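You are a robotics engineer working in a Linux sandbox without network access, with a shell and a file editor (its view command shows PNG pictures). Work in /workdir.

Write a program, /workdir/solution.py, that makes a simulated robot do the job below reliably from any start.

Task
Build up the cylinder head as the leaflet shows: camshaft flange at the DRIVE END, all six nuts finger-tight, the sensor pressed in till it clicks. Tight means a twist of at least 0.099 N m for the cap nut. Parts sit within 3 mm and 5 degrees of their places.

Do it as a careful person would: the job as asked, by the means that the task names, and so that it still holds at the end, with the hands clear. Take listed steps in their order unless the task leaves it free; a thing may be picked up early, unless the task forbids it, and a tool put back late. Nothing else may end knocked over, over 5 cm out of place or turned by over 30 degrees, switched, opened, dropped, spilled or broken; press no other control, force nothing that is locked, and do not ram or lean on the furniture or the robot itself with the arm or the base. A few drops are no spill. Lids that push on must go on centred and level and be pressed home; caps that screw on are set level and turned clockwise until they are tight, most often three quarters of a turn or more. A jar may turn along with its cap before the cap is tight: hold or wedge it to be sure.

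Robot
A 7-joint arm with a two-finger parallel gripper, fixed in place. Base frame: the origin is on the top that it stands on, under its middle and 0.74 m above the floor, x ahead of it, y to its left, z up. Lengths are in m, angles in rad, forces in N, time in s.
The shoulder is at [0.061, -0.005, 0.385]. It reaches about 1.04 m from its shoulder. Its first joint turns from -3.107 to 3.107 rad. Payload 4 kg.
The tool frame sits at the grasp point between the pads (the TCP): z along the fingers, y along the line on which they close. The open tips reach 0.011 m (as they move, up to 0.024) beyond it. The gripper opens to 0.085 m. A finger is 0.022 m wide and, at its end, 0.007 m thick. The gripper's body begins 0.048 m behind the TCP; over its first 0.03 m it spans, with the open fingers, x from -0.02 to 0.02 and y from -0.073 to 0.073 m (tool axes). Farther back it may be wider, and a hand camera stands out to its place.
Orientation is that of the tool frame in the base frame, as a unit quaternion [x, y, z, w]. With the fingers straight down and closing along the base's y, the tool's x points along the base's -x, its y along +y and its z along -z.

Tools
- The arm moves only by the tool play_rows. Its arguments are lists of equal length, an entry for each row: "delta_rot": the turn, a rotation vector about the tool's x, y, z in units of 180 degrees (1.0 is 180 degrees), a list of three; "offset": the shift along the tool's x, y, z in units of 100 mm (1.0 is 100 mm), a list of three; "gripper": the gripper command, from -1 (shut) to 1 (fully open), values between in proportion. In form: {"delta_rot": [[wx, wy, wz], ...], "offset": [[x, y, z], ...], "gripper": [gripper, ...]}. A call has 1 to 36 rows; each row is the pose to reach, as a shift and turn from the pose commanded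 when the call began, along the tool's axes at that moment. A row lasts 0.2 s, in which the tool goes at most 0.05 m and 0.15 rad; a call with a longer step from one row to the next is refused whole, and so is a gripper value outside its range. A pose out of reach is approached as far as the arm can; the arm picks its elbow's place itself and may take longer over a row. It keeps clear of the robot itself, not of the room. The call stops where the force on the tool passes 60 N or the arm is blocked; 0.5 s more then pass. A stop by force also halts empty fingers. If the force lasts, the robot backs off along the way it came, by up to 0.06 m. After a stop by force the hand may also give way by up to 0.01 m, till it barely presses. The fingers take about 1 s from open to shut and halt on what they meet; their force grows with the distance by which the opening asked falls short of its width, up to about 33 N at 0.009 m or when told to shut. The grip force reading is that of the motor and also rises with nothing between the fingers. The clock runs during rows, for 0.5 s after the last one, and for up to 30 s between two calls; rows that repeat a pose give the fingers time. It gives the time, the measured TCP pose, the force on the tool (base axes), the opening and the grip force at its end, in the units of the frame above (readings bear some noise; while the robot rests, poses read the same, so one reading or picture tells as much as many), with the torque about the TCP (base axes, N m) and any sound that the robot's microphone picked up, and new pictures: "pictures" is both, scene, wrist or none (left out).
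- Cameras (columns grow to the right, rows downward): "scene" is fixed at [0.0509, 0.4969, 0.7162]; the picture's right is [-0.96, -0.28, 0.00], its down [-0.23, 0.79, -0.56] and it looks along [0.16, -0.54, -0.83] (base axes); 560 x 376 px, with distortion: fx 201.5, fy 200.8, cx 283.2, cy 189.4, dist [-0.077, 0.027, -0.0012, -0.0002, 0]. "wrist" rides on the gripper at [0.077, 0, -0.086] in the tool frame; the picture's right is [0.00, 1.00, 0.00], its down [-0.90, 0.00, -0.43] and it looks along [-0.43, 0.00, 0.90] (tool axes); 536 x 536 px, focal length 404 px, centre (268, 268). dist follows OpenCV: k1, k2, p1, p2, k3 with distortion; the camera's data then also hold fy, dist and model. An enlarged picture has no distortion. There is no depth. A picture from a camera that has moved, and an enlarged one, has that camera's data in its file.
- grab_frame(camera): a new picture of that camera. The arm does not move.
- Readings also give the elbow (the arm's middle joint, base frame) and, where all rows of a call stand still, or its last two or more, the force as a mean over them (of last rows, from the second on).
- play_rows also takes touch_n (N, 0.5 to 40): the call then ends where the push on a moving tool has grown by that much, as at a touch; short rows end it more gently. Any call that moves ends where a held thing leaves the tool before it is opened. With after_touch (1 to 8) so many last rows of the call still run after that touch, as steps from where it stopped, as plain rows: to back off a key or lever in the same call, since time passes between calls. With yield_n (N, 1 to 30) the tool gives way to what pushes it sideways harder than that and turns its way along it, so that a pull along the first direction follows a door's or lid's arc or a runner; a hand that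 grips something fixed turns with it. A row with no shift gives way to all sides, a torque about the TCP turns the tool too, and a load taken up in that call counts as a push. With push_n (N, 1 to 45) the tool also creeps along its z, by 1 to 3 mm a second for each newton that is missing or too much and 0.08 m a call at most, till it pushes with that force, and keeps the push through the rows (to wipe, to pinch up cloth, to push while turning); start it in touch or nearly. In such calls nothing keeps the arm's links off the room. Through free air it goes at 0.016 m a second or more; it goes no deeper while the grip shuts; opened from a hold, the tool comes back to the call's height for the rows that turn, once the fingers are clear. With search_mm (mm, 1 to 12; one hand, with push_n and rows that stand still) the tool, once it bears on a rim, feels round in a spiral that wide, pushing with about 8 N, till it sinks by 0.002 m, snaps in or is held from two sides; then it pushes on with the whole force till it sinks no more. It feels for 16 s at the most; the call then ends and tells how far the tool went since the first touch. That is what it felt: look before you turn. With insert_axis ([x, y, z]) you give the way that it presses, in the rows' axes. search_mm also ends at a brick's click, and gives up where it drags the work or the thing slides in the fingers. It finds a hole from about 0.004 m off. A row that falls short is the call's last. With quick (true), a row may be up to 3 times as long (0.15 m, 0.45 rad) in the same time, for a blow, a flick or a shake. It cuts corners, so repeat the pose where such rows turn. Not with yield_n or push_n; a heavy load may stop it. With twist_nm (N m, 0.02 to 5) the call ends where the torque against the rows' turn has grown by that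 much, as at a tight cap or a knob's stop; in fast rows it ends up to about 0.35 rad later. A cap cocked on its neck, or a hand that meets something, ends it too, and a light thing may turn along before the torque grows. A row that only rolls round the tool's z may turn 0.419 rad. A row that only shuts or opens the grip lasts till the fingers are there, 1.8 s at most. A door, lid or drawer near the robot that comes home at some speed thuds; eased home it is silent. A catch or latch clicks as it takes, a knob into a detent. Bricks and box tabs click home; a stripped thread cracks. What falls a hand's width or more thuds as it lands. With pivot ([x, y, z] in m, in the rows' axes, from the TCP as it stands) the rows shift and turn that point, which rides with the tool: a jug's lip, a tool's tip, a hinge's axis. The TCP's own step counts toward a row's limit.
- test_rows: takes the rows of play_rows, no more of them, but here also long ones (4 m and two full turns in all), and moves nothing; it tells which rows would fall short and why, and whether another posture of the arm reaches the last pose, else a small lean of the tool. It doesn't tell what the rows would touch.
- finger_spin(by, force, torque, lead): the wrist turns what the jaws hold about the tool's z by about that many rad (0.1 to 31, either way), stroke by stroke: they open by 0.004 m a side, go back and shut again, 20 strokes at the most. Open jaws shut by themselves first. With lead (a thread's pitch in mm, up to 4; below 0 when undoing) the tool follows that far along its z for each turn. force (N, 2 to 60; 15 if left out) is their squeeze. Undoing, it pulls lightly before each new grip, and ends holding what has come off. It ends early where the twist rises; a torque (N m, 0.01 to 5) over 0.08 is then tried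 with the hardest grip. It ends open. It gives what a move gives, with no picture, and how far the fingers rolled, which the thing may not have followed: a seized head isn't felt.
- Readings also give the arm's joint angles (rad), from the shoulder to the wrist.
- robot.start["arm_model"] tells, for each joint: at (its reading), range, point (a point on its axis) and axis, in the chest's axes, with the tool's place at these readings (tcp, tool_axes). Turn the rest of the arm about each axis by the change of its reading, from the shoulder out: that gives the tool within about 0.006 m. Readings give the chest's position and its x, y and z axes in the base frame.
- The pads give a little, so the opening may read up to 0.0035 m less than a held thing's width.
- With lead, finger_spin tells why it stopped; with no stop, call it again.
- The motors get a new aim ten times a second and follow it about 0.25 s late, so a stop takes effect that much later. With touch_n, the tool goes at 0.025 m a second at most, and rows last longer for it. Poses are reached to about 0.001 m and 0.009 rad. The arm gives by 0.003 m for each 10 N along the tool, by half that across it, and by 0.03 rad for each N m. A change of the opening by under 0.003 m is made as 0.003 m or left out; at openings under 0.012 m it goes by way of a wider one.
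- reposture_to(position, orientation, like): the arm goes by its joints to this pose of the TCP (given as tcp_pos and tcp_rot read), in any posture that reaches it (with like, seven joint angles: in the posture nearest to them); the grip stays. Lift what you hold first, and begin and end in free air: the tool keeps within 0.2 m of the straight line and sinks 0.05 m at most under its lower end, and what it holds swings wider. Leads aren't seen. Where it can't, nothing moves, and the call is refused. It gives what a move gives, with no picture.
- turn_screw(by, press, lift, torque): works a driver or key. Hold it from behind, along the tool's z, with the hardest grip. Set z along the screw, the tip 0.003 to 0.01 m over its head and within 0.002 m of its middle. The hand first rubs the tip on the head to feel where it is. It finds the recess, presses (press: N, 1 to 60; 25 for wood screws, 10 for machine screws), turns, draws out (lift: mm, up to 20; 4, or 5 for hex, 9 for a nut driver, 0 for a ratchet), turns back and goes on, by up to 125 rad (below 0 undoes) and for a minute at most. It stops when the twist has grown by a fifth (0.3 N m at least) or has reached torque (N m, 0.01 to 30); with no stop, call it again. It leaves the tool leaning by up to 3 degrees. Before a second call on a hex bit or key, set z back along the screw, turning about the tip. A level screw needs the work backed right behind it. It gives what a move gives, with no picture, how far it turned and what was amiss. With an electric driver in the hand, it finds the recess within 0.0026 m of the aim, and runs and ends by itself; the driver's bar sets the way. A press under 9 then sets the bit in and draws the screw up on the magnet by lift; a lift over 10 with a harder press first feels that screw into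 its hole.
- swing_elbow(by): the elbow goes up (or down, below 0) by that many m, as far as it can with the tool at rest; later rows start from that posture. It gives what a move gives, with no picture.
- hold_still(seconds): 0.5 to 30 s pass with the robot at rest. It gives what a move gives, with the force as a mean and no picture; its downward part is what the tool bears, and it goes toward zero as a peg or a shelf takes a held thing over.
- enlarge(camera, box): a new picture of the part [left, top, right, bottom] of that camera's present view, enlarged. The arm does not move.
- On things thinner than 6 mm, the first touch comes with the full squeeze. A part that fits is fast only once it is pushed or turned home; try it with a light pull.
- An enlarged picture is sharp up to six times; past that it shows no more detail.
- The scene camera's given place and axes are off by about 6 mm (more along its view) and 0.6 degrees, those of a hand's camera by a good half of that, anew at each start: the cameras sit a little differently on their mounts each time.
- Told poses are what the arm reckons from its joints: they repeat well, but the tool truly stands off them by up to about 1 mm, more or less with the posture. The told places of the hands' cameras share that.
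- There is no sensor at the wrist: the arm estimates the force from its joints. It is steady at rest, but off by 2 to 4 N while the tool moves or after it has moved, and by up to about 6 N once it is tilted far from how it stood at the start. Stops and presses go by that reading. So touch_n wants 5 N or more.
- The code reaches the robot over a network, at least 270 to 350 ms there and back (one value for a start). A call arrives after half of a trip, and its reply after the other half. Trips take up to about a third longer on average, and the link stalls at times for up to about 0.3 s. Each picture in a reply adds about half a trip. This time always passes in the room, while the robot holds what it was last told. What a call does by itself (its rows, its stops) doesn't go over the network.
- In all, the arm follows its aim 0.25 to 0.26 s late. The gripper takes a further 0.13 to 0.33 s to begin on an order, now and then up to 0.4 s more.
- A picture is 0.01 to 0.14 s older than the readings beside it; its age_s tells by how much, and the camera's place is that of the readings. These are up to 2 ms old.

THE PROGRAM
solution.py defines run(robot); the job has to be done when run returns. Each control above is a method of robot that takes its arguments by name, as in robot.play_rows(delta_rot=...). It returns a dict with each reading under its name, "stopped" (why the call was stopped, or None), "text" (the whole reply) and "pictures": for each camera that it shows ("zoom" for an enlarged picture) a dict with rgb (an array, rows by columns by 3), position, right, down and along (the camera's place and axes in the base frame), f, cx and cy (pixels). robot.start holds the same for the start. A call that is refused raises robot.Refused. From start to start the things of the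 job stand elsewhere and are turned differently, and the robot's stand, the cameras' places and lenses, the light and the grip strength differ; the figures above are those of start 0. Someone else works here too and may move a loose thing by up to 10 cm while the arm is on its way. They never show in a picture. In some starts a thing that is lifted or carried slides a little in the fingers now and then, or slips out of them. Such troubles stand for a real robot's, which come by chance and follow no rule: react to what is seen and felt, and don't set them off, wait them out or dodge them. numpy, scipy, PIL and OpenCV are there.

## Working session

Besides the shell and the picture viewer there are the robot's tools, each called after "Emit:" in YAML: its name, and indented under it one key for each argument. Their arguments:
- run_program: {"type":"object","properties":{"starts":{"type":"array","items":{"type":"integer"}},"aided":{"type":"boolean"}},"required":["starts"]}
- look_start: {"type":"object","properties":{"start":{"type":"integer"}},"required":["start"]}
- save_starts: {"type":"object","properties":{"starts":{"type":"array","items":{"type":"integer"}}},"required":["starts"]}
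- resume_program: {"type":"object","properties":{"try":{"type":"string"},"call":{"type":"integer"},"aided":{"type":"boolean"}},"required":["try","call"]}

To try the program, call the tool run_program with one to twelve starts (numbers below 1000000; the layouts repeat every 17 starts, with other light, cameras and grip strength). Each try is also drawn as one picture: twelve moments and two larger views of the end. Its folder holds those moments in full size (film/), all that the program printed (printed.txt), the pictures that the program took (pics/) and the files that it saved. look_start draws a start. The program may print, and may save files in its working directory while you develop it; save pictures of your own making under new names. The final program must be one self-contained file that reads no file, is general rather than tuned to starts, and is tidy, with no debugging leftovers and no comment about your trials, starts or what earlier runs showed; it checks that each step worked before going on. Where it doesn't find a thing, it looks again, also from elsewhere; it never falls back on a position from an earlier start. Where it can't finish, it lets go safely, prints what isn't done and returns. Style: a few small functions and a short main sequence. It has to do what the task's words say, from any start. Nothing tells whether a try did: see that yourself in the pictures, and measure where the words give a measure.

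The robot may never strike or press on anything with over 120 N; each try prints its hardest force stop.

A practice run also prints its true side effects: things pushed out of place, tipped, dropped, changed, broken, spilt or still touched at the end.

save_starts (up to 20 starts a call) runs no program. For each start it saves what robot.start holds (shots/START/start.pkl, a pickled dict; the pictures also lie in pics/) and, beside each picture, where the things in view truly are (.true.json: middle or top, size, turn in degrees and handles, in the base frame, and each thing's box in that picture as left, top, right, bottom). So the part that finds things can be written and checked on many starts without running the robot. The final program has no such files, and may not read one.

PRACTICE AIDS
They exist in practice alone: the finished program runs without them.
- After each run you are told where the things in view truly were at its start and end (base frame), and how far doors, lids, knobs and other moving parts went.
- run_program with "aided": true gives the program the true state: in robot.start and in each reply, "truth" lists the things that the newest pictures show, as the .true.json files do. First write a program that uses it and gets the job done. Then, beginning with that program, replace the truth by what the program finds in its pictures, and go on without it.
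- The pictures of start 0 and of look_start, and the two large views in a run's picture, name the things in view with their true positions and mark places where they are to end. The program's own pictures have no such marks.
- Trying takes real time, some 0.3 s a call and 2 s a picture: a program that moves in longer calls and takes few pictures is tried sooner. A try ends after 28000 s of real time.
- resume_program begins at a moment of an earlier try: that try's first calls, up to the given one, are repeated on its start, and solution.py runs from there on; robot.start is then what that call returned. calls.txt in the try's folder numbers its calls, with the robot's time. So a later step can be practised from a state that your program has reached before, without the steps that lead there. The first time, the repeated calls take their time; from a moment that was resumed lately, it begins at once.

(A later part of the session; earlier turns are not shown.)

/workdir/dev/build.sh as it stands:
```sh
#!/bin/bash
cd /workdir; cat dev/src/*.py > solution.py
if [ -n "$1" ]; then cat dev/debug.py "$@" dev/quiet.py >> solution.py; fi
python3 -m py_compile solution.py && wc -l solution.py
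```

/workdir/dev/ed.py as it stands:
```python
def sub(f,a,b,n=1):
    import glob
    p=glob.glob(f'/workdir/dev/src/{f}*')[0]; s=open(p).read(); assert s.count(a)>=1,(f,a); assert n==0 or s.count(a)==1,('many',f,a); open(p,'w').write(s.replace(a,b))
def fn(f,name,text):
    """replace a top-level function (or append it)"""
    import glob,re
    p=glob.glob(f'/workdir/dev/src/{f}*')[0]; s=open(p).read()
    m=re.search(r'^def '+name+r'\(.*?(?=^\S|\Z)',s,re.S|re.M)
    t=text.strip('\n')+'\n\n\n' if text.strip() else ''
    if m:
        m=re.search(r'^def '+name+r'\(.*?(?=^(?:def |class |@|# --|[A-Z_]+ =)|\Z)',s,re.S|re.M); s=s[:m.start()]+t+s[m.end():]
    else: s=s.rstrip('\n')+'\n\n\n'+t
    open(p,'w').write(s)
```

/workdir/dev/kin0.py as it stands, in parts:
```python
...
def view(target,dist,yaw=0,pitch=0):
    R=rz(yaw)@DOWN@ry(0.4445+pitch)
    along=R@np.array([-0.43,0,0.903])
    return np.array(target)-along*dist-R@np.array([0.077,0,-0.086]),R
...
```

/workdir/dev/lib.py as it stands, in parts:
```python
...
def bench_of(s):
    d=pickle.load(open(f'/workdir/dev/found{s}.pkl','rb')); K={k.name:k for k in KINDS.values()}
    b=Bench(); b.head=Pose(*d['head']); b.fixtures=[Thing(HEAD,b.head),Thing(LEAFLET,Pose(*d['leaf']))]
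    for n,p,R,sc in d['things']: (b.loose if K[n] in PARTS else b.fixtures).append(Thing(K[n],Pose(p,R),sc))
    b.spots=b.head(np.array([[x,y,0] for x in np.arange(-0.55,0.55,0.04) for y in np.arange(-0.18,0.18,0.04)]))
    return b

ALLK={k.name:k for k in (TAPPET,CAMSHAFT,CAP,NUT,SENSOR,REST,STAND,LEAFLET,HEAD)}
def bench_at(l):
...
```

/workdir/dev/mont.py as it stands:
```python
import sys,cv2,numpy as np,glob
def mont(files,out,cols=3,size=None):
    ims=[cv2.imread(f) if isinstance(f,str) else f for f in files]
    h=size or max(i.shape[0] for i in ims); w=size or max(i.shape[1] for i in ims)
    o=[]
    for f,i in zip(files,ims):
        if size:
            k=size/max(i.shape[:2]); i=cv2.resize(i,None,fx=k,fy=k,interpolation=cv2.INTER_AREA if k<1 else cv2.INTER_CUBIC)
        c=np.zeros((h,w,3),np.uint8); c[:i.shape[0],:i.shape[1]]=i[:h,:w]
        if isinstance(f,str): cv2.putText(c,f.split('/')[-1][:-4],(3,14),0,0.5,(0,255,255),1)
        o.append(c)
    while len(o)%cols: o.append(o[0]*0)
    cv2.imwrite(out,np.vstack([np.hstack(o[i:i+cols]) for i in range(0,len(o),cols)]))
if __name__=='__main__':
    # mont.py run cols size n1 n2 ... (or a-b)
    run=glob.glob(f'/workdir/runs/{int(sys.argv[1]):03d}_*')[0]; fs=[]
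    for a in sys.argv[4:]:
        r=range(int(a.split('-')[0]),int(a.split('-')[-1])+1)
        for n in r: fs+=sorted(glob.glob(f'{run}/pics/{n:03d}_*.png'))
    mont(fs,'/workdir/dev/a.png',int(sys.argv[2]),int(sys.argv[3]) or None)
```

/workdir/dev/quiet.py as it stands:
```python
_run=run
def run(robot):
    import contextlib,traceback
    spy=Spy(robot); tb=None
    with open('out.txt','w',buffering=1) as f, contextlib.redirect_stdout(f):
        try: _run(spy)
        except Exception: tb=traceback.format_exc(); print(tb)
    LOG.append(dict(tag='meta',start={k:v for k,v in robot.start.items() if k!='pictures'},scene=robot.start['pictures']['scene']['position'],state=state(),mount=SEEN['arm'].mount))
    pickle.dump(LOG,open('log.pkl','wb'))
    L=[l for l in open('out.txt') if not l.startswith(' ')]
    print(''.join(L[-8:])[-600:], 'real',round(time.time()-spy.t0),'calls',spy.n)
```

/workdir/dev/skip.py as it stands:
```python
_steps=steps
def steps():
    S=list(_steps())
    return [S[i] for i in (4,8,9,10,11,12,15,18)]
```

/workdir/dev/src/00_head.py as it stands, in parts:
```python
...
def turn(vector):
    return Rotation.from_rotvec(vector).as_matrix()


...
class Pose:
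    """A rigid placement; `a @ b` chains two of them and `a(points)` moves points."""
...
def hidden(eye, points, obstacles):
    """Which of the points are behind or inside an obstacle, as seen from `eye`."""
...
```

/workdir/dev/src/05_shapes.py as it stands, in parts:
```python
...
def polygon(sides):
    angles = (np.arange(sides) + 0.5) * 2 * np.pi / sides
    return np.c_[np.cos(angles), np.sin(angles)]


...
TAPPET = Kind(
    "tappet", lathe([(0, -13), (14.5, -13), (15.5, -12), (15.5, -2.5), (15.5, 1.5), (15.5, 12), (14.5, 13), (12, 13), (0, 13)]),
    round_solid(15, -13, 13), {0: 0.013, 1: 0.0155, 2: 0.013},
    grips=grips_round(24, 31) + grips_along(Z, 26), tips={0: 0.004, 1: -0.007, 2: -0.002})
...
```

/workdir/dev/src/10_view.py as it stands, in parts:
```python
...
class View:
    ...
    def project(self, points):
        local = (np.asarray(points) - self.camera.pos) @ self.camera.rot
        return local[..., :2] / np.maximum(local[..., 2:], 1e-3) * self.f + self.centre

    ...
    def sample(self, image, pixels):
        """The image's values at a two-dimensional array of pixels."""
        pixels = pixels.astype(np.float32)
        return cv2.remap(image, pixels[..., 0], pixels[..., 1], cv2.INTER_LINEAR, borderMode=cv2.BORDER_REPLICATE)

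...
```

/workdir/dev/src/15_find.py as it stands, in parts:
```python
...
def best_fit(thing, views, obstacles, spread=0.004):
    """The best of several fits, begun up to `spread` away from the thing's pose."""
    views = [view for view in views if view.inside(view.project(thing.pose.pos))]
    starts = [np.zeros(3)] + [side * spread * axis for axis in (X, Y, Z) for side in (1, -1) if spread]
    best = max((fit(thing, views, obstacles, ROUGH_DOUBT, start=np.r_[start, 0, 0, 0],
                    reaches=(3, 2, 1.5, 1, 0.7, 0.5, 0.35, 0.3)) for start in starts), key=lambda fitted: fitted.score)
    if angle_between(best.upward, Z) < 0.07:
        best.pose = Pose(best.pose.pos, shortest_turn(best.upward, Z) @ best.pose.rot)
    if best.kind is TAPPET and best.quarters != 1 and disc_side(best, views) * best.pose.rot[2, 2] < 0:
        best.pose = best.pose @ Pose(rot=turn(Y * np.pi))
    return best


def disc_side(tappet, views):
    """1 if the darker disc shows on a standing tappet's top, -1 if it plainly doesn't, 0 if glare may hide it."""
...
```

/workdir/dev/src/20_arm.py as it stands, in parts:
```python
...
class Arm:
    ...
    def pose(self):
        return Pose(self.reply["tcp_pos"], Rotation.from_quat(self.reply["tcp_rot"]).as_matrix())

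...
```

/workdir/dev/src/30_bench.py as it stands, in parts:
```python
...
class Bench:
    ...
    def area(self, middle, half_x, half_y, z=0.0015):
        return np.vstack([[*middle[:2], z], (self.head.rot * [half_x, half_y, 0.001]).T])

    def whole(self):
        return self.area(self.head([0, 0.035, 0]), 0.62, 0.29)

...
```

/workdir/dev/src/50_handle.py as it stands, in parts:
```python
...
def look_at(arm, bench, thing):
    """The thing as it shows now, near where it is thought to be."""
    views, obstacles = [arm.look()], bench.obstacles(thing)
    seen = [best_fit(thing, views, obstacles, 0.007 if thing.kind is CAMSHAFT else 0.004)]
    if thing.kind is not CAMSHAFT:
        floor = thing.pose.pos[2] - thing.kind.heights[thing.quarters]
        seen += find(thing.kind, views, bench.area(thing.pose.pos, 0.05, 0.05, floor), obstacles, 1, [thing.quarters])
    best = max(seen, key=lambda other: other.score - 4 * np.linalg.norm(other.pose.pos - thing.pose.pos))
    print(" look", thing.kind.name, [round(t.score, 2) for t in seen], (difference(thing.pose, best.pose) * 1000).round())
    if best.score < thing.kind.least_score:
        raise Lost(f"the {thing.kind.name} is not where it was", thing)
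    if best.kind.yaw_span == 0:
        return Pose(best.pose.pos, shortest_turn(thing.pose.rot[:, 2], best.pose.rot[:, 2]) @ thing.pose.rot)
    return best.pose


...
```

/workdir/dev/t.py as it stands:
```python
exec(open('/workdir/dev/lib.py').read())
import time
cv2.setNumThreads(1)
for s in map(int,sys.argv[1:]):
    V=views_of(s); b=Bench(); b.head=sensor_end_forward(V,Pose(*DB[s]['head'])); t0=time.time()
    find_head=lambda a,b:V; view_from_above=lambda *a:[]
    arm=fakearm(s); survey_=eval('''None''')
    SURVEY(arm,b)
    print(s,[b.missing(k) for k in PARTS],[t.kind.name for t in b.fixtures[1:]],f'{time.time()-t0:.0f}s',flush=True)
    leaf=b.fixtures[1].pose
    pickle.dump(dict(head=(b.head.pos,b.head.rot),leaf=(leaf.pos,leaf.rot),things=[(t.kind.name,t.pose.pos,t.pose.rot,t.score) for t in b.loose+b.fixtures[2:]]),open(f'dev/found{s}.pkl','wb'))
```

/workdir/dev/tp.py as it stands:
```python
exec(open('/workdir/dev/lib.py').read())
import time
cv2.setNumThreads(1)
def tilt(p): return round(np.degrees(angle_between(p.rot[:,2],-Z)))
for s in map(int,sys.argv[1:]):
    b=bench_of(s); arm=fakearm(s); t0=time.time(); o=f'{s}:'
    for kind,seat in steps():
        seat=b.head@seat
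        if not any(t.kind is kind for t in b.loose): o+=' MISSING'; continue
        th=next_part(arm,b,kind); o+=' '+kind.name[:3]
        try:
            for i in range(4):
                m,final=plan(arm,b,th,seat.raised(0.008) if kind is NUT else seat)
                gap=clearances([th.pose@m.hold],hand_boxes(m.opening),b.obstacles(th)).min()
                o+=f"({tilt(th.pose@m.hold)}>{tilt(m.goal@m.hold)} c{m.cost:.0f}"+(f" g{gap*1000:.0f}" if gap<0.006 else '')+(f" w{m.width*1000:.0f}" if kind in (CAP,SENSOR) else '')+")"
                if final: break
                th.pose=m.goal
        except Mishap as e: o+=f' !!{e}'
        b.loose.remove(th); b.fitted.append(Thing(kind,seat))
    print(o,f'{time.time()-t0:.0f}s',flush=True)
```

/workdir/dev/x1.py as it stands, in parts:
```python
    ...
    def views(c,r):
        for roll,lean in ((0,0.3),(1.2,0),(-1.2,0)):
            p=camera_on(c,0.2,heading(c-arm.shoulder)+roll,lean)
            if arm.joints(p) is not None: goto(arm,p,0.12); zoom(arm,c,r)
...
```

```bash
cd /workdir && cat > /tmp/e.py <<'EOF'
exec(open('/workdir/dev/ed.py').read())
sub('15','''    if best.kind is TAPPET and best.quarters != 1 and disc_side(best, views) * best.pose.rot[2, 2] < 0:
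        best.pose = best.pose @ Pose(rot=turn(Y * np.pi))
''','')
fn('15','disc_side','''
def wrong_side_up(tappet, view, obstacles):
    """Whether a standing tappet's top plainly shows the other face than it is thought to: one has a darker disc."""
    circles = tappet.pose(np.pad(polygon(24), ((0, 0), (0, 1))) * [[[0.0105]], [[0.0135]]]) + 0.013 * tappet.upward
    shown = ~hidden(view.camera.pos, circles[1], np.concatenate([view.fingers, obstacles]))
    if tappet.quarters == 1 or shown.sum() < 12:
        return False
    middle, rim = view.sample(view.grey, view.project(circles[:, shown]))
    if tappet.quarters == 2:
        return np.median(rim - middle) > 18
    return np.median(middle) < 195 and np.median(rim - middle) < 8
''')
sub('50','''    if best.kind.yaw_span == 0:
        return Pose(''','''    if best.kind is TAPPET and wrong_side_up(best, views[0], obstacles):
        return best.pose @ Pose(rot=turn(Y * np.pi))
    if best.kind.yaw_span == 0:
        return Pose(''')
sub('30','self.area(self.head([0, 0.035, 0]), 0.62, 0.29)','self.area(self.head([0, 0.035, 0]), 0.6, 0.27)')
EOF
python3 /tmp/e.py
sed -i "s/things=\[(t.kind.name/spots=b.spots,things=[(t.kind.name/" dev/t.py
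python3 - <<'EOF'
s=open('/workdir/dev/lib.py').read()
s=s.replace("""    b.spots=b.head(np.array([[x,y,0] for x in np.arange(-0.55,0.55,0.04) for y in np.arange(-0.18,0.18,0.04)]))
    return b

ALLK""","""    b.spots=d['spots']
    return b

ALLK""")
open('/workdir/dev/lib.py','w').write(s)
EOF
export OMP_NUM_THREADS=1 OPENBLAS_NUM_THREADS=1
(python3 dev/t.py 0 1 2 3 4 5 6 7 8 > /tmp/a.txt 2>&1 &  python3 dev/t.py 9 10 11 12 13 14 15 16 > /tmp/b.txt 2>&1; wait); cat /tmp/a.txt /tmp/b.txt
(python3 dev/tp.py 0 1 2 3 4 5 6 7 8 > /tmp/a.txt 2>&1 &  python3 dev/tp.py 9 10 11 12 13 14 15 16 > /tmp/b.txt 2>&1; wait); cat /tmp/a.txt /tmp/b.txt | sed 's/ tap(0>0 c[0-9])//g; s/ nut(0>0 c[0-9])//g; s/ bea(0>0 c[0-9] w[0-9]*)//g'
```

```text
0 [0, 0, 0, 0, 0] ['leaflet', 'sensor stand', 'camshaft rest'] 25s
1 [0, 0, 0, 0, 0] ['leaflet', 'sensor stand', 'camshaft rest'] 27s
2 [0, 0, 0, 0, 0] ['leaflet', 'sensor stand', 'camshaft rest'] 28s
3 [0, 0, 0, 0, 0] ['leaflet', 'sensor stand', 'camshaft rest'] 22s
4 [0, 0, 0, 0, 0] ['leaflet', 'sensor stand', 'camshaft rest'] 28s
5 [0, 0, 0, 0, 0] ['leaflet', 'sensor stand', 'camshaft rest'] 28s
6 [0, 0, 0, 0, 0] ['leaflet', 'sensor stand', 'camshaft rest'] 26s
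7 [0, 0, 0, 0, 0] ['leaflet', 'sensor stand', 'camshaft rest'] 26s
8 [0, 0, 0, 0, 0] ['leaflet', 'sensor stand', 'camshaft rest'] 23s
9 [0, 0, 0, 0, 0] ['leaflet', 'sensor stand', 'camshaft rest'] 28s
10 [0, 0, 0, 0, 0] ['leaflet', 'sensor stand', 'camshaft rest'] 26s
11 [0, 0, 0, 0, 0] ['leaflet', 'sensor stand', 'camshaft rest'] 25s
12 [0, 0, 0, 0, 0] ['leaflet', 'sensor stand', 'camshaft rest'] 27s
13 [0, 0, 0, 0, 0] ['leaflet', 'sensor stand', 'camshaft rest'] 17s
14 [0, 0, 0, 0, 0] ['leaflet', 'sensor stand', 'camshaft rest'] 24s
15 [0, 0, 0, 0, 0] ['leaflet', 'sensor stand', 'camshaft rest'] 24s
16 [0, 0, 0, 1, 0] ['leaflet', 'sensor stand', 'camshaft rest'] 29s
0: cam(0>0 c10) nut(8>8 c4) nut(15>15 c6) sen(45>45 c35 w48)(30>60 c17 w19)(0>0 c4 w19) 5s
1: tap(8>8 c7) tap(5>8 c6) tap(22>22 c11) cam(30>0 c16 g5) bea(8>8 c4 w72) bea(22>22 c10 w72) nut(8>8 c5) nut(15>15 c9 g4) sen(45>45 c18 g4 w19)(33>60 c36 w19)(0>0 c4 w19) 5s
2: tap(8>8 c7) tap(8>8 c5) tap(8>8 c4) tap(18>22 c12) tap(22>22 c18 g6) cam(22>0 c13) bea(15>15 c12 w20) bea(15>15 c8 w72) bea(8>8 c9 g3 w72) nut(8>8 c6) sen !!there is no room to take the sensor 4s
3: tap(22>22 c10) cam(0>0 c10) bea(7>8 c8 w20) sen(0>0 c4 w46)(45>45 c15 w19)(0>0 c4 w19) 5s
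4: tap(5>0 c1) cam(7>0 c11) nut(8>8 c5 g6) sen(22>22 c23 w46)(45>45 c17 w19)(0>0 c4 w19) 6s
5: tap(8>8 c6) tap(7>8 c6) tap(22>22 c9) cam(0>0 c10) bea(26>22 c13 w72) bea(7>8 c9 g5 w20) nut(8>8 c3) nut(8>8 c5) nut(22>22 c24 g-0) sen(15>15 c27 w38)(45>45 c15 w19)(0>0 c4 w19) 5s
6: cam(8>0 c11) bea(15>15 c5 w72) bea(22>22 c9 w72) nut(8>8 c3) nut(8>8 c4) sen(30>30 c32 w50)(45>45 c17 w19)(0>0 c4 w19) 5s
7: tap(22>22 c11) tap(8>8 c14 g2) tap(15>15 c14 g3) cam(0>0 c10) bea(45>45 c17 w20) nut(8>8 c4) nut(30>30 c10) sen(47>45 c20 g4 w19)(0>0 c4 w19) 4s
8: tap(22>22 c9) cam(0>0 c10) bea(4>0 c2 w72) bea(45>45 c18 w20) bea(13>15 c11 g5 w20) nut(30>30 c12) sen(45>45 c24 w46)(45>45 c17 w19)(0>0 c4 w19) 5s
9: tap(17>22 c10) tap(15>15 c7) tap(8>8 c7 g3) cam(0>0 c10) bea(22>22 c7 w72) nut(0>0 c2 g5) nut(8>8 c4) sen(45>45 c20 w46)(45>45 c16 w19)(0>0 c4 w19) 5s
10: tap(15>15 c8) tap(60>60 c23)(0>0 c1) tap(8>8 c4) tap(0>0 c11 g5) cam(0>0 c10) bea(15>15 c7 w72) nut(30>30 c13) sen(33>60 c16 w19)(0>0 c4 w19) 5s
11: tap(5>0 c1) tap(15>15 c8) cam(0>0 c10) bea(30>30 c16 w20) sen(0>0 c6 w46)(45>45 c16 w19)(0>0 c4 w19) 5s
12: cam(15>0 c12) bea(13>8 c4 w72) bea(8>8 c4 w20)(0>0 c1 w72) bea(30>30 c16 w20) sen !!there is no room to take the sensor 5s
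13: tap(8>8 c5) tap(8>8 c11 g6) cam(0>0 c10) bea(15>15 c5 w72) bea(30>30 c9 w72) nut(15>15 c5) nut(8>8 c3) sen(8>8 c5 w19) 4s
14: tap(8>8 c6) tap(0>0 c3 g6) cam(0>0 c10) bea(0>0 c4 g2 w72) bea(30>30 c10 w72) nut(15>15 c8) nut(8>8 c3) sen(0>0 c2 w19)(30>60 c16 w19)(0>0 c4 w19) 5s
15: tap(15>15 c7) tap(6>0 c2) cam(15>0 c12) bea(22>22 c14 w20) bea(14>22 c7 w72) nut(15>15 c8) nut(0>0 c2 g5) sen(45>45 c40 w50)(30>60 c17 w19)(0>0 c4 w19) 5s
16: tap(8>8 c4) tap(22>22 c11) cam(0>0 c10) bea(15>15 c6 w72) bea(30>30 c9 w72) nut(8>8 c4) MISSING sen(48>45 c34 w48)(45>45 c15 w19)(0>0 c4 w19) 5s
```

```bash
cd /workdir && dev/build.sh dev/skip.py
```

```text
1445 solution.py
```

Emit:
run_program:
  starts: [1,2,12,13]

```text
start 1: the program ran to its end; ended at 571 s after 324 calls; force stops 0; side effects: none; picture: runs/026_start1/film.png
truly, at the start (base frame, m): bucket tappet middle [0.36, -0.146, 0.016], turned -60.0 degrees; bucket tappet middle [0.498, -0.02, 0.013], turned 10.0 degrees; bucket tappet middle [0.499, -0.193, 0.013], turned 151.0 degrees; bucket tappet middle [0.427, -0.122, 0.016], turned 80.0 degrees; bucket tappet middle [0.383, -0.271, 0.013], turned -2.0 degrees; bucket tappet middle [0.285, -0.314, 0.013], turned -40.0 degrees; bucket tappet middle [0.172, 0.243, 0.013], turned -22.0 degrees; bucket tappet middle [0.145, -0.138, 0.013], turned -25.0 degrees; camshaft middle [0.393, 0.177, 0.034], turned 86.0 degrees; bearing cap middle [0.306, 0.686, 0.013], turned 124.0 degrees; bearing cap middle [0.098, 0.549, 0.011], turned 0.0 degrees; bearing cap middle [0.359, 0.536, 0.014], turned 172.0 degrees; cap nut middle [0.245, 0.535, 0.009], turned -104.0 degrees; cap nut middle [0.313, 0.532, 0.009], turned -76.0 degrees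; cap nut middle [0.251, 0.622, 0.009], turned 171.0 degrees; cap nut middle [0.304, 0.59, 0.009], turned 102.0 degrees
truly, at the end (base frame, m): bucket tappet middle [0.499, -0.193, 0.013], turned 151.0 degrees; bucket tappet middle [0.427, -0.122, 0.016], turned 80.0 degrees; bucket tappet middle [0.383, -0.271, 0.013], turned -2.0 degrees; bucket tappet middle [0.285, -0.314, 0.013], turned -40.0 degrees; bucket tappet middle [0.172, 0.243, 0.013], turned -22.0 degrees; bucket tappet middle [0.145, -0.138, 0.013], turned -25.0 degrees; camshaft middle [0.275, 0.197, 0.131], turned 90.0 degrees; bearing cap middle [0.306, 0.686, 0.013], turned 124.0 degrees; bearing cap middle [0.098, 0.549, 0.011], turned 0.0 degrees; bearing cap middle [0.275, 0.211, 0.142], turned 90.0 degrees; cap nut middle [0.245, 0.535, 0.009], turned -104.0 degrees; cap nut middle [0.313, 0.532, 0.009], turned -76.0 degrees; cap nut middle [0.251, 0.622, 0.009], turned 171.0 degrees; cap nut middle [0.304, 0.59, 0.009], turned 102.0 degrees; camshaft sensor middle [0.208, -0.041, 0.014], turned 121.0 degrees; cylinder head leaflet middle [-0.072, 0.539, 0.133], turned 92.0 degrees
out of reach; trying again
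out of reach; trying again
out of reach; trying again
out of reach; trying again
out of reach; trying again
out of reach; trying again
out of reach; trying again
Stopped: the bearing cap would not go into its place. Not fitted: {'bearing cap': 2, 'nut': 2, 'sensor': 1}
 real 484 calls 324

start 2: the program ran to its end; ended at 489 s after 256 calls; force stops 0; side effects: none; picture: runs/026_start2/film.png
truly, at the start (base frame, m): bucket tappet middle [0.245, -0.166, 0.016], turned -172.0 degrees; bucket tappet middle [0.382, -0.226, 0.016], turned 163.0 degrees; bucket tappet middle [0.141, -0.119, 0.013], turned 46.0 degrees; bucket tappet middle [0.446, -0.327, 0.013], turned 39.0 degrees; bucket tappet middle [0.285, -0.238, 0.016], turned 20.0 degrees; bucket tappet middle [0.172, -0.318, 0.013], turned -23.0 degrees; camshaft middle [0.409, 0.182, 0.034], turned 89.0 degrees; bearing cap middle [0.384, 0.729, 0.011], turned -10.0 degrees; bearing cap middle [0.423, 0.504, 0.014], turned 154.0 degrees; bearing cap middle [0.17, 0.428, 0.011], turned 167.0 degrees; cap nut middle [0.338, 0.535, 0.009], turned 132.0 degrees; cap nut middle [0.247, 0.568, 0.009], turned 144.0 degrees; cap nut middle [0.393, 0.575, 0.009], turned -180.0 degrees; cap nut middle [0.311, 0.613, 0.009], turned -13.0 degrees; cap nut middle [0.353, 0.595, 0.009], turned -138.0 degrees; cap nut middle [0.223, 0.693, 0.006], turned -173.0 degrees
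truly, at the end (base frame, m): bucket tappet middle [0.245, -0.166, 0.016], turned -172.0 degrees; bucket tappet middle [0.141, -0.119, 0.013], turned 46.0 degrees; bucket tappet middle [0.275, 0.25, 0.092], turned 143.0 degrees; camshaft middle [0.275, 0.197, 0.131], turned 90.0 degrees; bearing cap middle [0.384, 0.729, 0.011], turned -10.0 degrees; bearing cap middle [0.423, 0.504, 0.014], turned 154.0 degrees; bearing cap middle [0.17, 0.428, 0.011], turned 167.0 degrees; cap nut middle [0.338, 0.535, 0.009], turned 132.0 degrees; cap nut middle [0.247, 0.568, 0.009], turned 144.0 degrees; cap nut middle [0.393, 0.575, 0.009], turned -180.0 degrees; cap nut middle [0.311, 0.613, 0.009], turned -13.0 degrees; cap nut middle [0.353, 0.595, 0.009], turned -138.0 degrees; cap nut middle [0.223, 0.693, 0.006], turned -173.0 degrees; camshaft sensor middle [0.194, 0.156, 0.011], turned -36.0 degrees; cylinder head leaflet middle [0.002, 0.467, 0.133], turned 82.0 degrees; camshaft rest middle [0.408, 0.177, 0.019], turned 89.0 degrees
the fingers did not close well on the camshaft; trying again
the fingers did not close well on the camshaft; trying again
the fingers did not close well on the camshaft; trying again
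the fingers did not close well on the camshaft; trying again
the fingers did not close well on the camshaft; trying again
the fingers did not close well on the camshaft; trying again
the camshaft is not in its place; trying again
Stopped: no camshaft is to be seen. Not fitted: {'camshaft': 1, 'bearing cap': 3, 'nut': 2, 'sensor': 1}
 real 427 calls 256

start 12: the program ran to its end; ended at 810 s after 373 calls; force stops 0; side effects: none; picture: runs/026_start12/film.png
truly, at the start (base frame, m): bucket tappet middle [0.121, -0.492, 0.013], turned 4.0 degrees; bucket tappet middle [0.274, -0.424, 0.016], turned -104.0 degrees; bucket tappet middle [0.196, -0.312, 0.016], turned -26.0 degrees; bucket tappet middle [0.248, -0.342, 0.016], turned -95.0 degrees; bucket tappet middle [0.116, -0.279, 0.016], turned -139.0 degrees; bucket tappet middle [0.052, -0.386, 0.013], turned 74.0 degrees; bucket tappet middle [0.202, -0.526, 0.013], turned 177.0 degrees; bucket tappet middle [0.146, -0.385, 0.016], turned 9.0 degrees; camshaft middle [0.513, -0.149, 0.034], turned 38.0 degrees; bearing cap middle [0.888, 0.218, 0.011], turned -111.0 degrees; bearing cap middle [0.73, 0.339, 0.011], turned -75.0 degrees; bearing cap middle [0.827, 0.135, 0.014], turned -8.0 degrees; cap nut middle [0.719, -0.001, 0.007], turned 144.0 degrees; cap nut middle [0.675, 0.09, 0.009], turned 101.0 degrees; cap nut middle [0.758, 0.08, 0.009], turned -94.0 degrees; cap nut middle [0.707, 0.109, 0.009], turned -103.0 degrees
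truly, at the end (base frame, m): bucket tappet middle [0.121, -0.492, 0.013], turned 4.0 degrees; bucket tappet middle [0.274, -0.424, 0.016], turned -104.0 degrees; bucket tappet middle [0.196, -0.312, 0.016], turned -26.0 degrees; bucket tappet middle [0.248, -0.342, 0.016], turned -95.0 degrees; bucket tappet middle [0.116, -0.279, 0.016], turned -139.0 degrees; bucket tappet middle [0.202, -0.526, 0.013], turned 177.0 degrees; bucket tappet middle [0.146, -0.385, 0.016], turned 9.0 degrees; camshaft middle [0.405, -0.055, 0.131], turned 45.0 degrees; bearing cap middle [0.547, 0.087, 0.142], turned 45.0 degrees; bearing cap middle [0.414, -0.046, 0.142], turned -135.0 degrees; bearing cap middle [0.281, -0.179, 0.142], turned -135.0 degrees; cap nut middle [0.719, -0.001, 0.007], turned 144.0 degrees; cap nut middle [0.675, 0.09, 0.009], turned 101.0 degrees; cap nut middle [0.758, 0.08, 0.009], turned -94.0 degrees; cap nut middle [0.262, -0.161, 0.159], turned 163.0 degrees; cap nut middle [0.432, -0.064, 0.159], turned 47.0 degrees
the fingers did not close well on the sensor; trying again
the fingers did not close well on the sensor; trying again
the fingers did not close well on the sensor; trying again
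the fingers did not close well on the sensor; trying again
the fingers did not close well on the sensor; trying again
the fingers did not close well on the sensor; trying again
the fingers did not close well on the sensor; trying again
Stopped: the sensor would not go into its place. Not fitted: {'sensor': 1}
 real 750 calls 373

start 13: the program ran to its end; ended at 873 s after 420 calls; force stops 0; side effects: none; picture: runs/026_start13/film.png
truly, at the start (base frame, m): bucket tappet middle [0.134, -0.263, 0.016], turned -75.0 degrees; bucket tappet middle [0.288, -0.361, 0.016], turned 114.0 degrees; bucket tappet middle [0.224, -0.288, 0.016], turned -87.0 degrees; bucket tappet middle [0.109, -0.427, 0.013], turned -171.0 degrees; bucket tappet middle [0.018, -0.261, 0.013], turned -128.0 degrees; bucket tappet middle [0.19, -0.237, 0.016], turned 124.0 degrees; bucket tappet middle [0.37, -0.219, 0.013], turned 160.0 degrees; bucket tappet middle [0.219, -0.181, 0.016], turned 24.0 degrees; camshaft middle [0.576, -0.117, 0.034], turned 45.0 degrees; bearing cap middle [0.634, 0.288, 0.013], turned 70.0 degrees; bearing cap middle [0.816, 0.143, 0.014], turned 35.0 degrees; bearing cap middle [0.836, 0.339, 0.011], turned -145.0 degrees; cap nut middle [0.677, 0.183, 0.009], turned 18.0 degrees; cap nut middle [0.624, 0.193, 0.009], turned 19.0 degrees; cap nut middle [0.769, 0.105, 0.009], turned -5.0 degrees; cap nut middle [0.734, 0.187, 0.009], turned 8.0 degrees
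truly, at the end (base frame, m): bucket tappet middle [0.134, -0.263, 0.016], turned -75.0 degrees; bucket tappet middle [0.288, -0.361, 0.016], turned 114.0 degrees; bucket tappet middle [0.224, -0.288, 0.016], turned -87.0 degrees; bucket tappet middle [0.109, -0.427, 0.013], turned -171.0 degrees; bucket tappet middle [0.477, 0.017, 0.092], turned 7.0 degrees; bucket tappet middle [0.19, -0.237, 0.016], turned 124.0 degrees; bucket tappet middle [0.219, -0.181, 0.016], turned 24.0 degrees; camshaft middle [0.44, -0.02, 0.131], turned 45.0 degrees; bearing cap middle [0.315, -0.143, 0.142], turned 46.0 degrees; bearing cap middle [0.449, -0.011, 0.142], turned 45.0 degrees; bearing cap middle [0.583, 0.122, 0.142], turned -135.0 degrees; cap nut middle [0.467, -0.029, 0.159], turned -76.0 degrees; cap nut middle [0.624, 0.193, 0.009], turned 19.0 degrees; cap nut middle [0.734, 0.187, 0.009], turned 8.0 degrees; cap nut middle [0.793, 0.211, 0.009], turned 88.0 degrees; cap nut middle [0.688, 0.227, 0.009], turned -49.0 degrees
the fingers did not close well on the camshaft; trying again
the fingers did not close well on the camshaft; trying again
the fingers did not close well on the camshaft; trying again
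the fingers did not close well on the camshaft; trying again
the fingers did not close well on the camshaft; trying again
the fingers did not close well on the camshaft; trying again
the fingers did not close well on the nut; trying again
the nut is not where it was; trying again
 real 769 calls 420
```

```bash
cd /workdir && for s in 1 2 12 13; do echo "== $s"; grep -v '^  \[' runs/026_start$s/out.txt | cut -c1-150 | head -70; done
```

```text
== 1
 plan tappet q0 c1 w31 True True
 look tappet [np.float64(0.63), np.float64(0.63)] [ 1.  1.  1. -0.  0. -4.]
 held tappet 0.58 [ 0.4  0.1  0.4 -3.1 -3.5 -0.7]
 left 0.5
 seated tappet 0.63 1.0 0.65 [-0.5  1.2  1.8  7.6  5.8 -9.1]
 plan camshaft q1 c15 w21 True True
 look camshaft [np.float64(0.24)] [ 5. -0.  0.  0.  0. -9.]
the fingers did not close well on the camshaft; trying again
 plan camshaft q1 c14 w21 True True
 look camshaft [np.float64(0.31)] [ -0.  -1.   2.  -0.   0. -12.]
the fingers did not close well on the camshaft; trying again
 plan camshaft q1 c14 w21 True True
 look camshaft [np.float64(0.32)] [-1. -5. -2.  0.  0. -1.]
the fingers did not close well on the camshaft; trying again
 plan camshaft q1 c14 w21 True True
 look camshaft [np.float64(0.34)] [-0. -0. -0. -0.  0. -0.]
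the fingers did not close well on the camshaft; trying again
 plan camshaft q1 c14 w21 True True
 look camshaft [np.float64(0.33)] [-0. -1. -0. -0.  0. -1.]
the fingers did not close well on the camshaft; trying again
 plan camshaft q1 c14 w21 True True
 look camshaft [np.float64(0.34)] [ 0. -1.  2. -0.  0.  1.]
the fingers did not close well on the camshaft; trying again
 plan camshaft q1 c13 w21 True True
 look camshaft [np.float64(0.32)] [-0. -0.  0. -0.  0.  2.]
the fingers did not close well on the camshaft; trying again
 plan camshaft q1 c13 w21 True True
 look camshaft [np.float64(0.33)] [-0. -1. -0. -0.  0.  1.]
the fingers did not close well on the camshaft; trying again
 plan camshaft q1 c14 w21 True True
 look camshaft [np.float64(0.33)] [-0. -2.  0. -0.  0.  0.]
the fingers did not close well on the camshaft; trying again
 plan camshaft q1 c13 w21 True True
 look camshaft [np.float64(0.32)] [-0. -2.  0. -0. -0.  1.]
the fingers did not close well on the camshaft; trying again
 plan camshaft q1 c14 w21 True True
 look camshaft [np.float64(0.34)] [-1. -5. -2. -0.  0.  5.]
the fingers did not close well on the camshaft; trying again
 plan camshaft q1 c14 w21 True True
 look camshaft [np.float64(0.33)] [-0. -1. -0. -0.  0. -3.]
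the fingers did not close well on the camshaft; trying again
 plan camshaft q1 c14 w21 True True
 look camshaft [np.float64(0.33)] [ 0. -1.  2. -0.  0. -4.]
 held camshaft 0.39 [-0.5  0.2  1.6 -1.1 18.5  1.4]
 left 0.7
 seated camshaft 0.38 0.2 0.39 [ 0.   0.3  0.5 -1.4  1.7 -0.2]
 plan bearing cap q0 c1 w72 True True
 look bearing cap [np.float64(0.77), np.float64(0.77)] [ 0. -0.  0. -0.  0.  3.]
the bearing cap slipped out of the fingers; trying again
 plan bearing cap q1 c11 w72 True False
 look bearing cap [np.float64(0.69), np.float64(0.69)] [0. 0. 1. 0. 0. 2.]
 plan bearing cap q1 c1 w22 True False
 look bearing cap [np.float64(0.74), np.float64(0.74)] [-0. -1. -1. -1. -5. -9.]
 plan bearing cap q1 c0 w22 True False
 look bearing cap [np.float64(0.77), np.float64(0.77)] [ 1.  0.  1.  1.  1. -0.]
 plan bearing cap q1 c18 w72 True False
 look bearing cap [np.float64(0.74), np.float64(0.74)] [-0. -0. -0.  1. -2.  9.]
 plan bearing cap q0 c0 w72 True True
 look bearing cap [np.float64(0.72), np.float64(0.71)] [ 0.  0. -5. -0. -0. 14.]
 held bearing cap 0.68 [ -0.2   0.3   0.5   1.4 -10.2  -0.8]
 left -0.2
 seated bearing cap 0.58 -0.3 0.62 [ 0.2  0.4  0.7 12.2 -8.4 -1.9]
 plan bearing cap q0 c10 w72 True True
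out of reach; trying again
 plan bearing cap q0 c10 w72 True True
out of reach; trying again
 plan bearing cap q0 c10 w72 True True
out of reach; trying again
 plan bearing cap q0 c10 w72 True True
out of reach; trying again
== 2
 plan tappet q0 c1 w31 True True
 look tappet [np.float64(0.65), np.float64(0.66)] [  1.  -0.   1.  -0.  -0. -26.]
 held tappet 0.57 [-0.4  0.3  1.1 -1.5 -5.6 -0.8]
 left 1.2
 seated tappet 0.58 1.2 0.62 [-0.8  1.9  3.   8.6  4.4 -8. ]
 plan camshaft q1 c13 w21 True True
 look camshaft [np.float64(0.35)] [-0. -0.  1.  0.  0.  2.]
the fingers did not close well on the camshaft; trying again
 plan camshaft q1 c13 w21 True True
 look camshaft [np.float64(0.34)] [ 0. -3.  2. -0.  0. -0.]
the fingers did not close well on the camshaft; trying again
 plan camshaft q1 c13 w21 True True
 look camshaft [np.float64(0.32)] [-0. -2.  0. -0. -0. -0.]
the fingers did not close well on the camshaft; trying again
 plan camshaft q1 c13 w21 True True
 look camshaft [np.float64(0.34)] [ 0. -1.  1. -0. -0. -0.]
the fingers did not close well on the camshaft; trying again
 plan camshaft q1 c13 w21 True True
 look camshaft [np.float64(0.34)] [-0. -0.  0. -0. -0. -1.]
the fingers did not close well on the camshaft; trying again
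 plan camshaft q1 c13 w21 True True
 look camshaft [np.float64(0.35)] [-0. -1. -0. -0.  0.  4.]
the fingers did not close well on the camshaft; trying again
 plan camshaft q1 c13 w21 True True
 look camshaft [np.float64(0.33)] [-0. -1.  0. -0.  0.  2.]
the fingers did not close well on the camshaft; trying again
 plan camshaft q1 c13 w21 True True
 look camshaft [np.float64(0.34)] [ 0. -2.  1. -0.  0. -2.]
the fingers did not close well on the camshaft; trying again
 plan camshaft q1 c13 w21 True True
 look camshaft [np.float64(0.37)] [-0. -4. -3. -0.  0.  3.]
the fingers did not close well on the camshaft; trying again
 plan camshaft q1 c13 w21 True True
 look camshaft [np.float64(0.33)] [-0.  0.  1. -0.  0. -0.]
the fingers did not close well on the camshaft; trying again
 plan camshaft q1 c13 w21 True True
 look camshaft [np.float64(0.33)] [ 0. -1.  1. -0. -0. -2.]
the fingers did not close well on the camshaft; trying again
 plan camshaft q1 c13 w21 True True
 look camshaft [np.float64(0.32)] [-0. -0.  1. -0. -0.  2.]
the fingers did not close well on the camshaft; trying again
 plan camshaft q1 c14 w21 True True
 look camshaft [np.float64(0.33)] [-0. -2.  0. -0.  0.  3.]
the fingers did not close well on the camshaft; trying again
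 plan camshaft q1 c13 w21 True True
 look camshaft [np.float64(0.33)] [-0. -1. -0. -0.  0.  1.]
the fingers did not close well on the camshaft; trying again
 plan camshaft q1 c14 w21 True True
 look camshaft [np.float64(0.33)] [ 0. -0. -0. -0. -0. -1.]
 held camshaft 0.39 [ 0.2  0.   1.6  0.1 14.9 -1.2]
 left 0.7
 seated camshaft 0.11 -1.0 0.13 [-0.4  0.5  0.6 -4.6  0.9  4.6]
the camshaft is not in its place; trying again
Stopped: no camshaft is to be seen. Not fitted: {'camshaft': 1, 'bearing cap': 3, 'nut': 2, 'sensor': 1}
== 12
 plan tappet q0 c1 w31 True True
 look tappet [np.float64(0.62), np.float64(0.62)] [-0. -1.  1.  0. -0.  9.]
 held tappet 0.56 [-1.1 -0.5  0.7 -6.3 -9.4 -0.4]
 left 0.7
 seated tappet 0.63 0.8 0.64 [ 0.9  1.4  2.5  2.  -7.7  9.4]
 plan camshaft q1 c12 w21 True True
 look camshaft [np.float64(0.3)] [ 1. -3.  1.  0. -0. 21.]
the fingers did not close well on the camshaft; trying again
 plan camshaft q1 c12 w21 True True
 look camshaft [np.float64(0.32)] [-1. -1.  4. -0.  0. -2.]
the fingers did not close well on the camshaft; trying again
 plan camshaft q1 c12 w21 True True
 look camshaft [np.float64(0.33)] [-1. -1.  1. -0.  0.  1.]
 held camshaft 0.37 [-0.2 -0.6  2.7  0.3 11.1 -4.2]
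 left 0.7
 seated camshaft 0.38 0.0 0.38 [ 0.3  0.4  0.6  1.2  2.6 -0.5]
 plan bearing cap q0 c9 w20 True True
 look bearing cap [np.float64(0.76), np.float64(0.76)] [-0.  1. -2.  0. -0.  5.]
 held bearing cap 0.69 [-0.1 -0.3 -0.8  2.2 -3.5  0.1]
 left -0.0
 seated bearing cap 0.62 -0.5 0.66 [ 0.3 -0.3  0.9 -6.7 -6.8 -0.8]
 plan bearing cap q0 c6 w72 True True
 look bearing cap [np.float64(0.75), np.float64(0.75)] [-0. -0.  2.  0.  0.  2.]
 held bearing cap 0.65 [-0.6 -0.4  2.3 -4.7 -5.3 -2.2]
 left -0.4
 seated bearing cap 0.65 0.9 0.66 [  0.1   0.1  -0.  -11.1   3.    1.3]
 plan bearing cap q0 c16 w20 True True
 look bearing cap [np.float64(0.7), np.float64(0.7)] [-1.  0.  0.  0. -0.  4.]
 held bearing cap 0.55 [-0.6 -0.5 -0.6 -5.  -2.5  3. ]
 left 0.5
 seated bearing cap 0.6 -0.2 0.62 [ 1.1 -1.   1.2 -3.5 -9.7  1.8]
 plan nut q0 c0 w13 True True
 look nut [np.float64(0.56), np.float64(0.52)] [  1.   1.   1.   0.  -0. -88.]
 held nut 0.49 [-0.1 -0.5  0.7 -2.8 -0.7 -0.5]
 left -1.3
 seated nut 0.62 6.5 0.61 [ 0.3  0.1 -0.6  1.5  2.1 32.9]
 torque [-0.03, -0.01, 0.02] 0.0148 0.0143
 torque [-0.1, -0.23, 0.08] 0.0143 0.0127
 torque [0.1, 0.05, 0.12] 0.0127 0.0127
 torque [-0.07, 0.05, -0.01] 0.0127 0.0127
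 torque [0.27, -0.31, 0.11] 0.0127 0.0127
 torque [-0.18, -0.18, -0.01] 0.0127 0.0127
 torque [-0.05, -0.16, 0.09] 0.0127 0.0127
 torque [0.08, -0.25, 0.17] 0.0127 0.0127
 torque [-0.13, 0.07, 0.36] 0.0127 0.0133
 seated nut 0.65 -0.8 0.66 [-0.1 -0.  -0.1  2.2 -0.2 13.6]
 plan nut q0 c1 w13 True True
 look nut [np.float64(0.49), np.float64(0.49)] [ 1.  1.  1.  0. -0. 44.]
 held nut 0.47 [ 0.  -0.4  0.9 -1.9 -9.8 -0.5]
 held nut 0.47 [ 0.  -0.4  0.9 -1.9 -9.8 -0.5]
 left -0.5
 seated nut 0.57 6.7 0.59 [-0.1 -0.1  0.2  3.1  2.  19.9]
 torque [0.24, -0.1, 0.06] 0.0133 0.0127
 torque [0.16, -0.11, 0.12] 0.0127 0.0127
 torque [-0.13, 0.03, 0.08] 0.0127 0.0127
 torque [-0.16, -0.34, 0.19] 0.0127 0.0127
 torque [0.06, 0.06, 0.12] 0.0127 0.0127
 torque [0.06, 0.13, 0.23] 0.0127 0.0127
 torque [-0.02, -0.03, 0.15] 0.0148 0.0143
 torque [-0.04, -0.04, 0.01] 0.0133 0.0127
 torque [-0.07, -0.09, 0.46] 0.0127 0.0133
 seated nut 0.58 -0.5 0.58 [  0.1   0.    0.    5.4  -1.7 -14.4]
there is no room to take the sensor; trying again
 plan sensor q0 c4 w19 True True
 look sensor [np.float64(0.1), np.float64(0.33)] [  3. -16.  -1.   0.   0.  35.]
 plan sensor q0 c4 w19 True True
 look sensor [np.float64(0.34), np.float64(0.31)] [-0. -2.  3.  0. -0.  8.]
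the fingers did not close well on the sensor; trying again
 plan sensor q0 c3 w19 True True
 look sensor [np.float64(0.32), np.float64(0.31)] [ 3.  3.  2.  0.  0. 13.]
== 13
 plan tappet q0 c2 w31 True True
 look tappet [np.float64(0.64), np.float64(0.64)] [-0. -1.  1.  0.  0.  6.]
 held tappet 0.58 [ 0.1 -0.1  0.3 -6.8 -5.8 -0.4]
 left 1.0
 seated tappet 0.64 0.4 0.65 [  1.1   0.7   2.   -3.2 -15.4  15.8]
 plan camshaft q1 c10 w21 True True
 look camshaft [np.float64(0.24)] [ 2. -5. -0.  0. -0. 15.]
 plan camshaft q1 c10 w21 True True
 look camshaft [np.float64(0.26)] [ 0. -0. -1. -0.  0.  3.]
the fingers did not close well on the camshaft; trying again
 plan camshaft q1 c10 w21 True True
 look camshaft [np.float64(0.25)] [  1.  -3.   0.  -0.   0. -17.]
the fingers did not close well on the camshaft; trying again
 plan camshaft q1 c10 w21 True True
 look camshaft [np.float64(0.35)] [-3. -2.  3. -0.  0. -9.]
the fingers did not close well on the camshaft; trying again
 plan camshaft q1 c10 w21 True True
 look camshaft [np.float64(0.35)] [-1. -1. -0. -0.  0. -0.]
the fingers did not close well on the camshaft; trying again
 plan camshaft q1 c10 w21 True True
 look camshaft [np.float64(0.35)] [-1. -1.  0. -0.  0.  2.]
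the fingers did not close well on the camshaft; trying again
 plan camshaft q1 c10 w21 True True
 look camshaft [np.float64(0.34)] [-1. -1.  1. -0.  0.  1.]
the fingers did not close well on the camshaft; trying again
 plan camshaft q1 c10 w21 True True
 look camshaft [np.float64(0.34)] [-1. -1.  0. -0.  0.  0.]
the fingers did not close well on the camshaft; trying again
 plan camshaft q1 c10 w21 True True
 look camshaft [np.float64(0.35)] [-1. -1.  0. -0.  0.  2.]
the fingers did not close well on the camshaft; trying again
 plan camshaft q1 c10 w21 True True
 look camshaft [np.float64(0.34)] [-1. -0.  0. -0. -0.  0.]
the fingers did not close well on the camshaft; trying again
 plan camshaft q1 c10 w21 True True
 look camshaft [np.float64(0.34)] [-0. -1.  0. -0.  0.  0.]
the fingers did not close well on the camshaft; trying again
 plan camshaft q1 c10 w21 True True
 look camshaft [np.float64(0.34)] [-1. -0. -0.  0. -0.  1.]
the fingers did not close well on the camshaft; trying again
 plan camshaft q1 c10 w21 True True
 look camshaft [np.float64(0.33)] [-1. -1.  0. -0.  0.  1.]
the fingers did not close well on the camshaft; trying again
 plan camshaft q1 c10 w21 True True
 look camshaft [np.float64(0.34)] [-2. -1. -0. -0.  0.  1.]
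the fingers did not close well on the camshaft; trying again
 plan camshaft q1 c9 w21 True True
 look camshaft [np.float64(0.33)] [-1. -1.  0. -0.  0. -0.]
the fingers did not close well on the camshaft; trying again
 plan camshaft q1 c10 w21 True True
 look camshaft [np.float64(0.33)] [-1. -1. -0. -0.  0.  1.]
the fingers did not close well on the camshaft; trying again
 plan camshaft q1 c10 w21 True True
 look camshaft [np.float64(0.33)] [-0. -1.  0.  0.  0.  0.]
 held camshaft 0.38 [ 0.6 -0.1  1.1  0.  11.5 -1.4]
 left 0.7
 seated camshaft 0.4 0.5 0.4 [-0.   0.1  0.1  0.8  2.6 -0.4]
 plan bearing cap q0 c5 w72 True True
 look bearing cap [np.float64(0.72), np.float64(0.72)] [ 0.  1.  1. -0. -0. -0.]
 held bearing cap 0.64 [ -0.3  -0.1   1.7  -1.3 -13.3   0.2]
 left -0.6
 seated bearing cap 0.6 0.4 0.62 [ 0.3  0.3  0.9  7.8 -7.3  0.9]
 plan bearing cap q0 c1 w72 True True
 look bearing cap [np.float64(0.69), np.float64(0.69)] [ -0.   1.  -0.  -0.   0. -11.]
 held bearing cap 0.59 [ -0.1   0.3   0.2 -20.1 -14.6  13.4]
 left 1.3
 seated bearing cap 0.7 0.4 0.74 [ -0.3  -0.   -0.3   8.2 -15.8  -2.8]
 plan bearing cap q0 c9 w72 True True
 look bearing cap [np.float64(0.82), np.float64(0.82)] [-0.  0. -0.  0. -0. -0.]
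 held bearing cap 0.74 [ -0.4   0.2   0.9   1.  -86.6   2.3]
```

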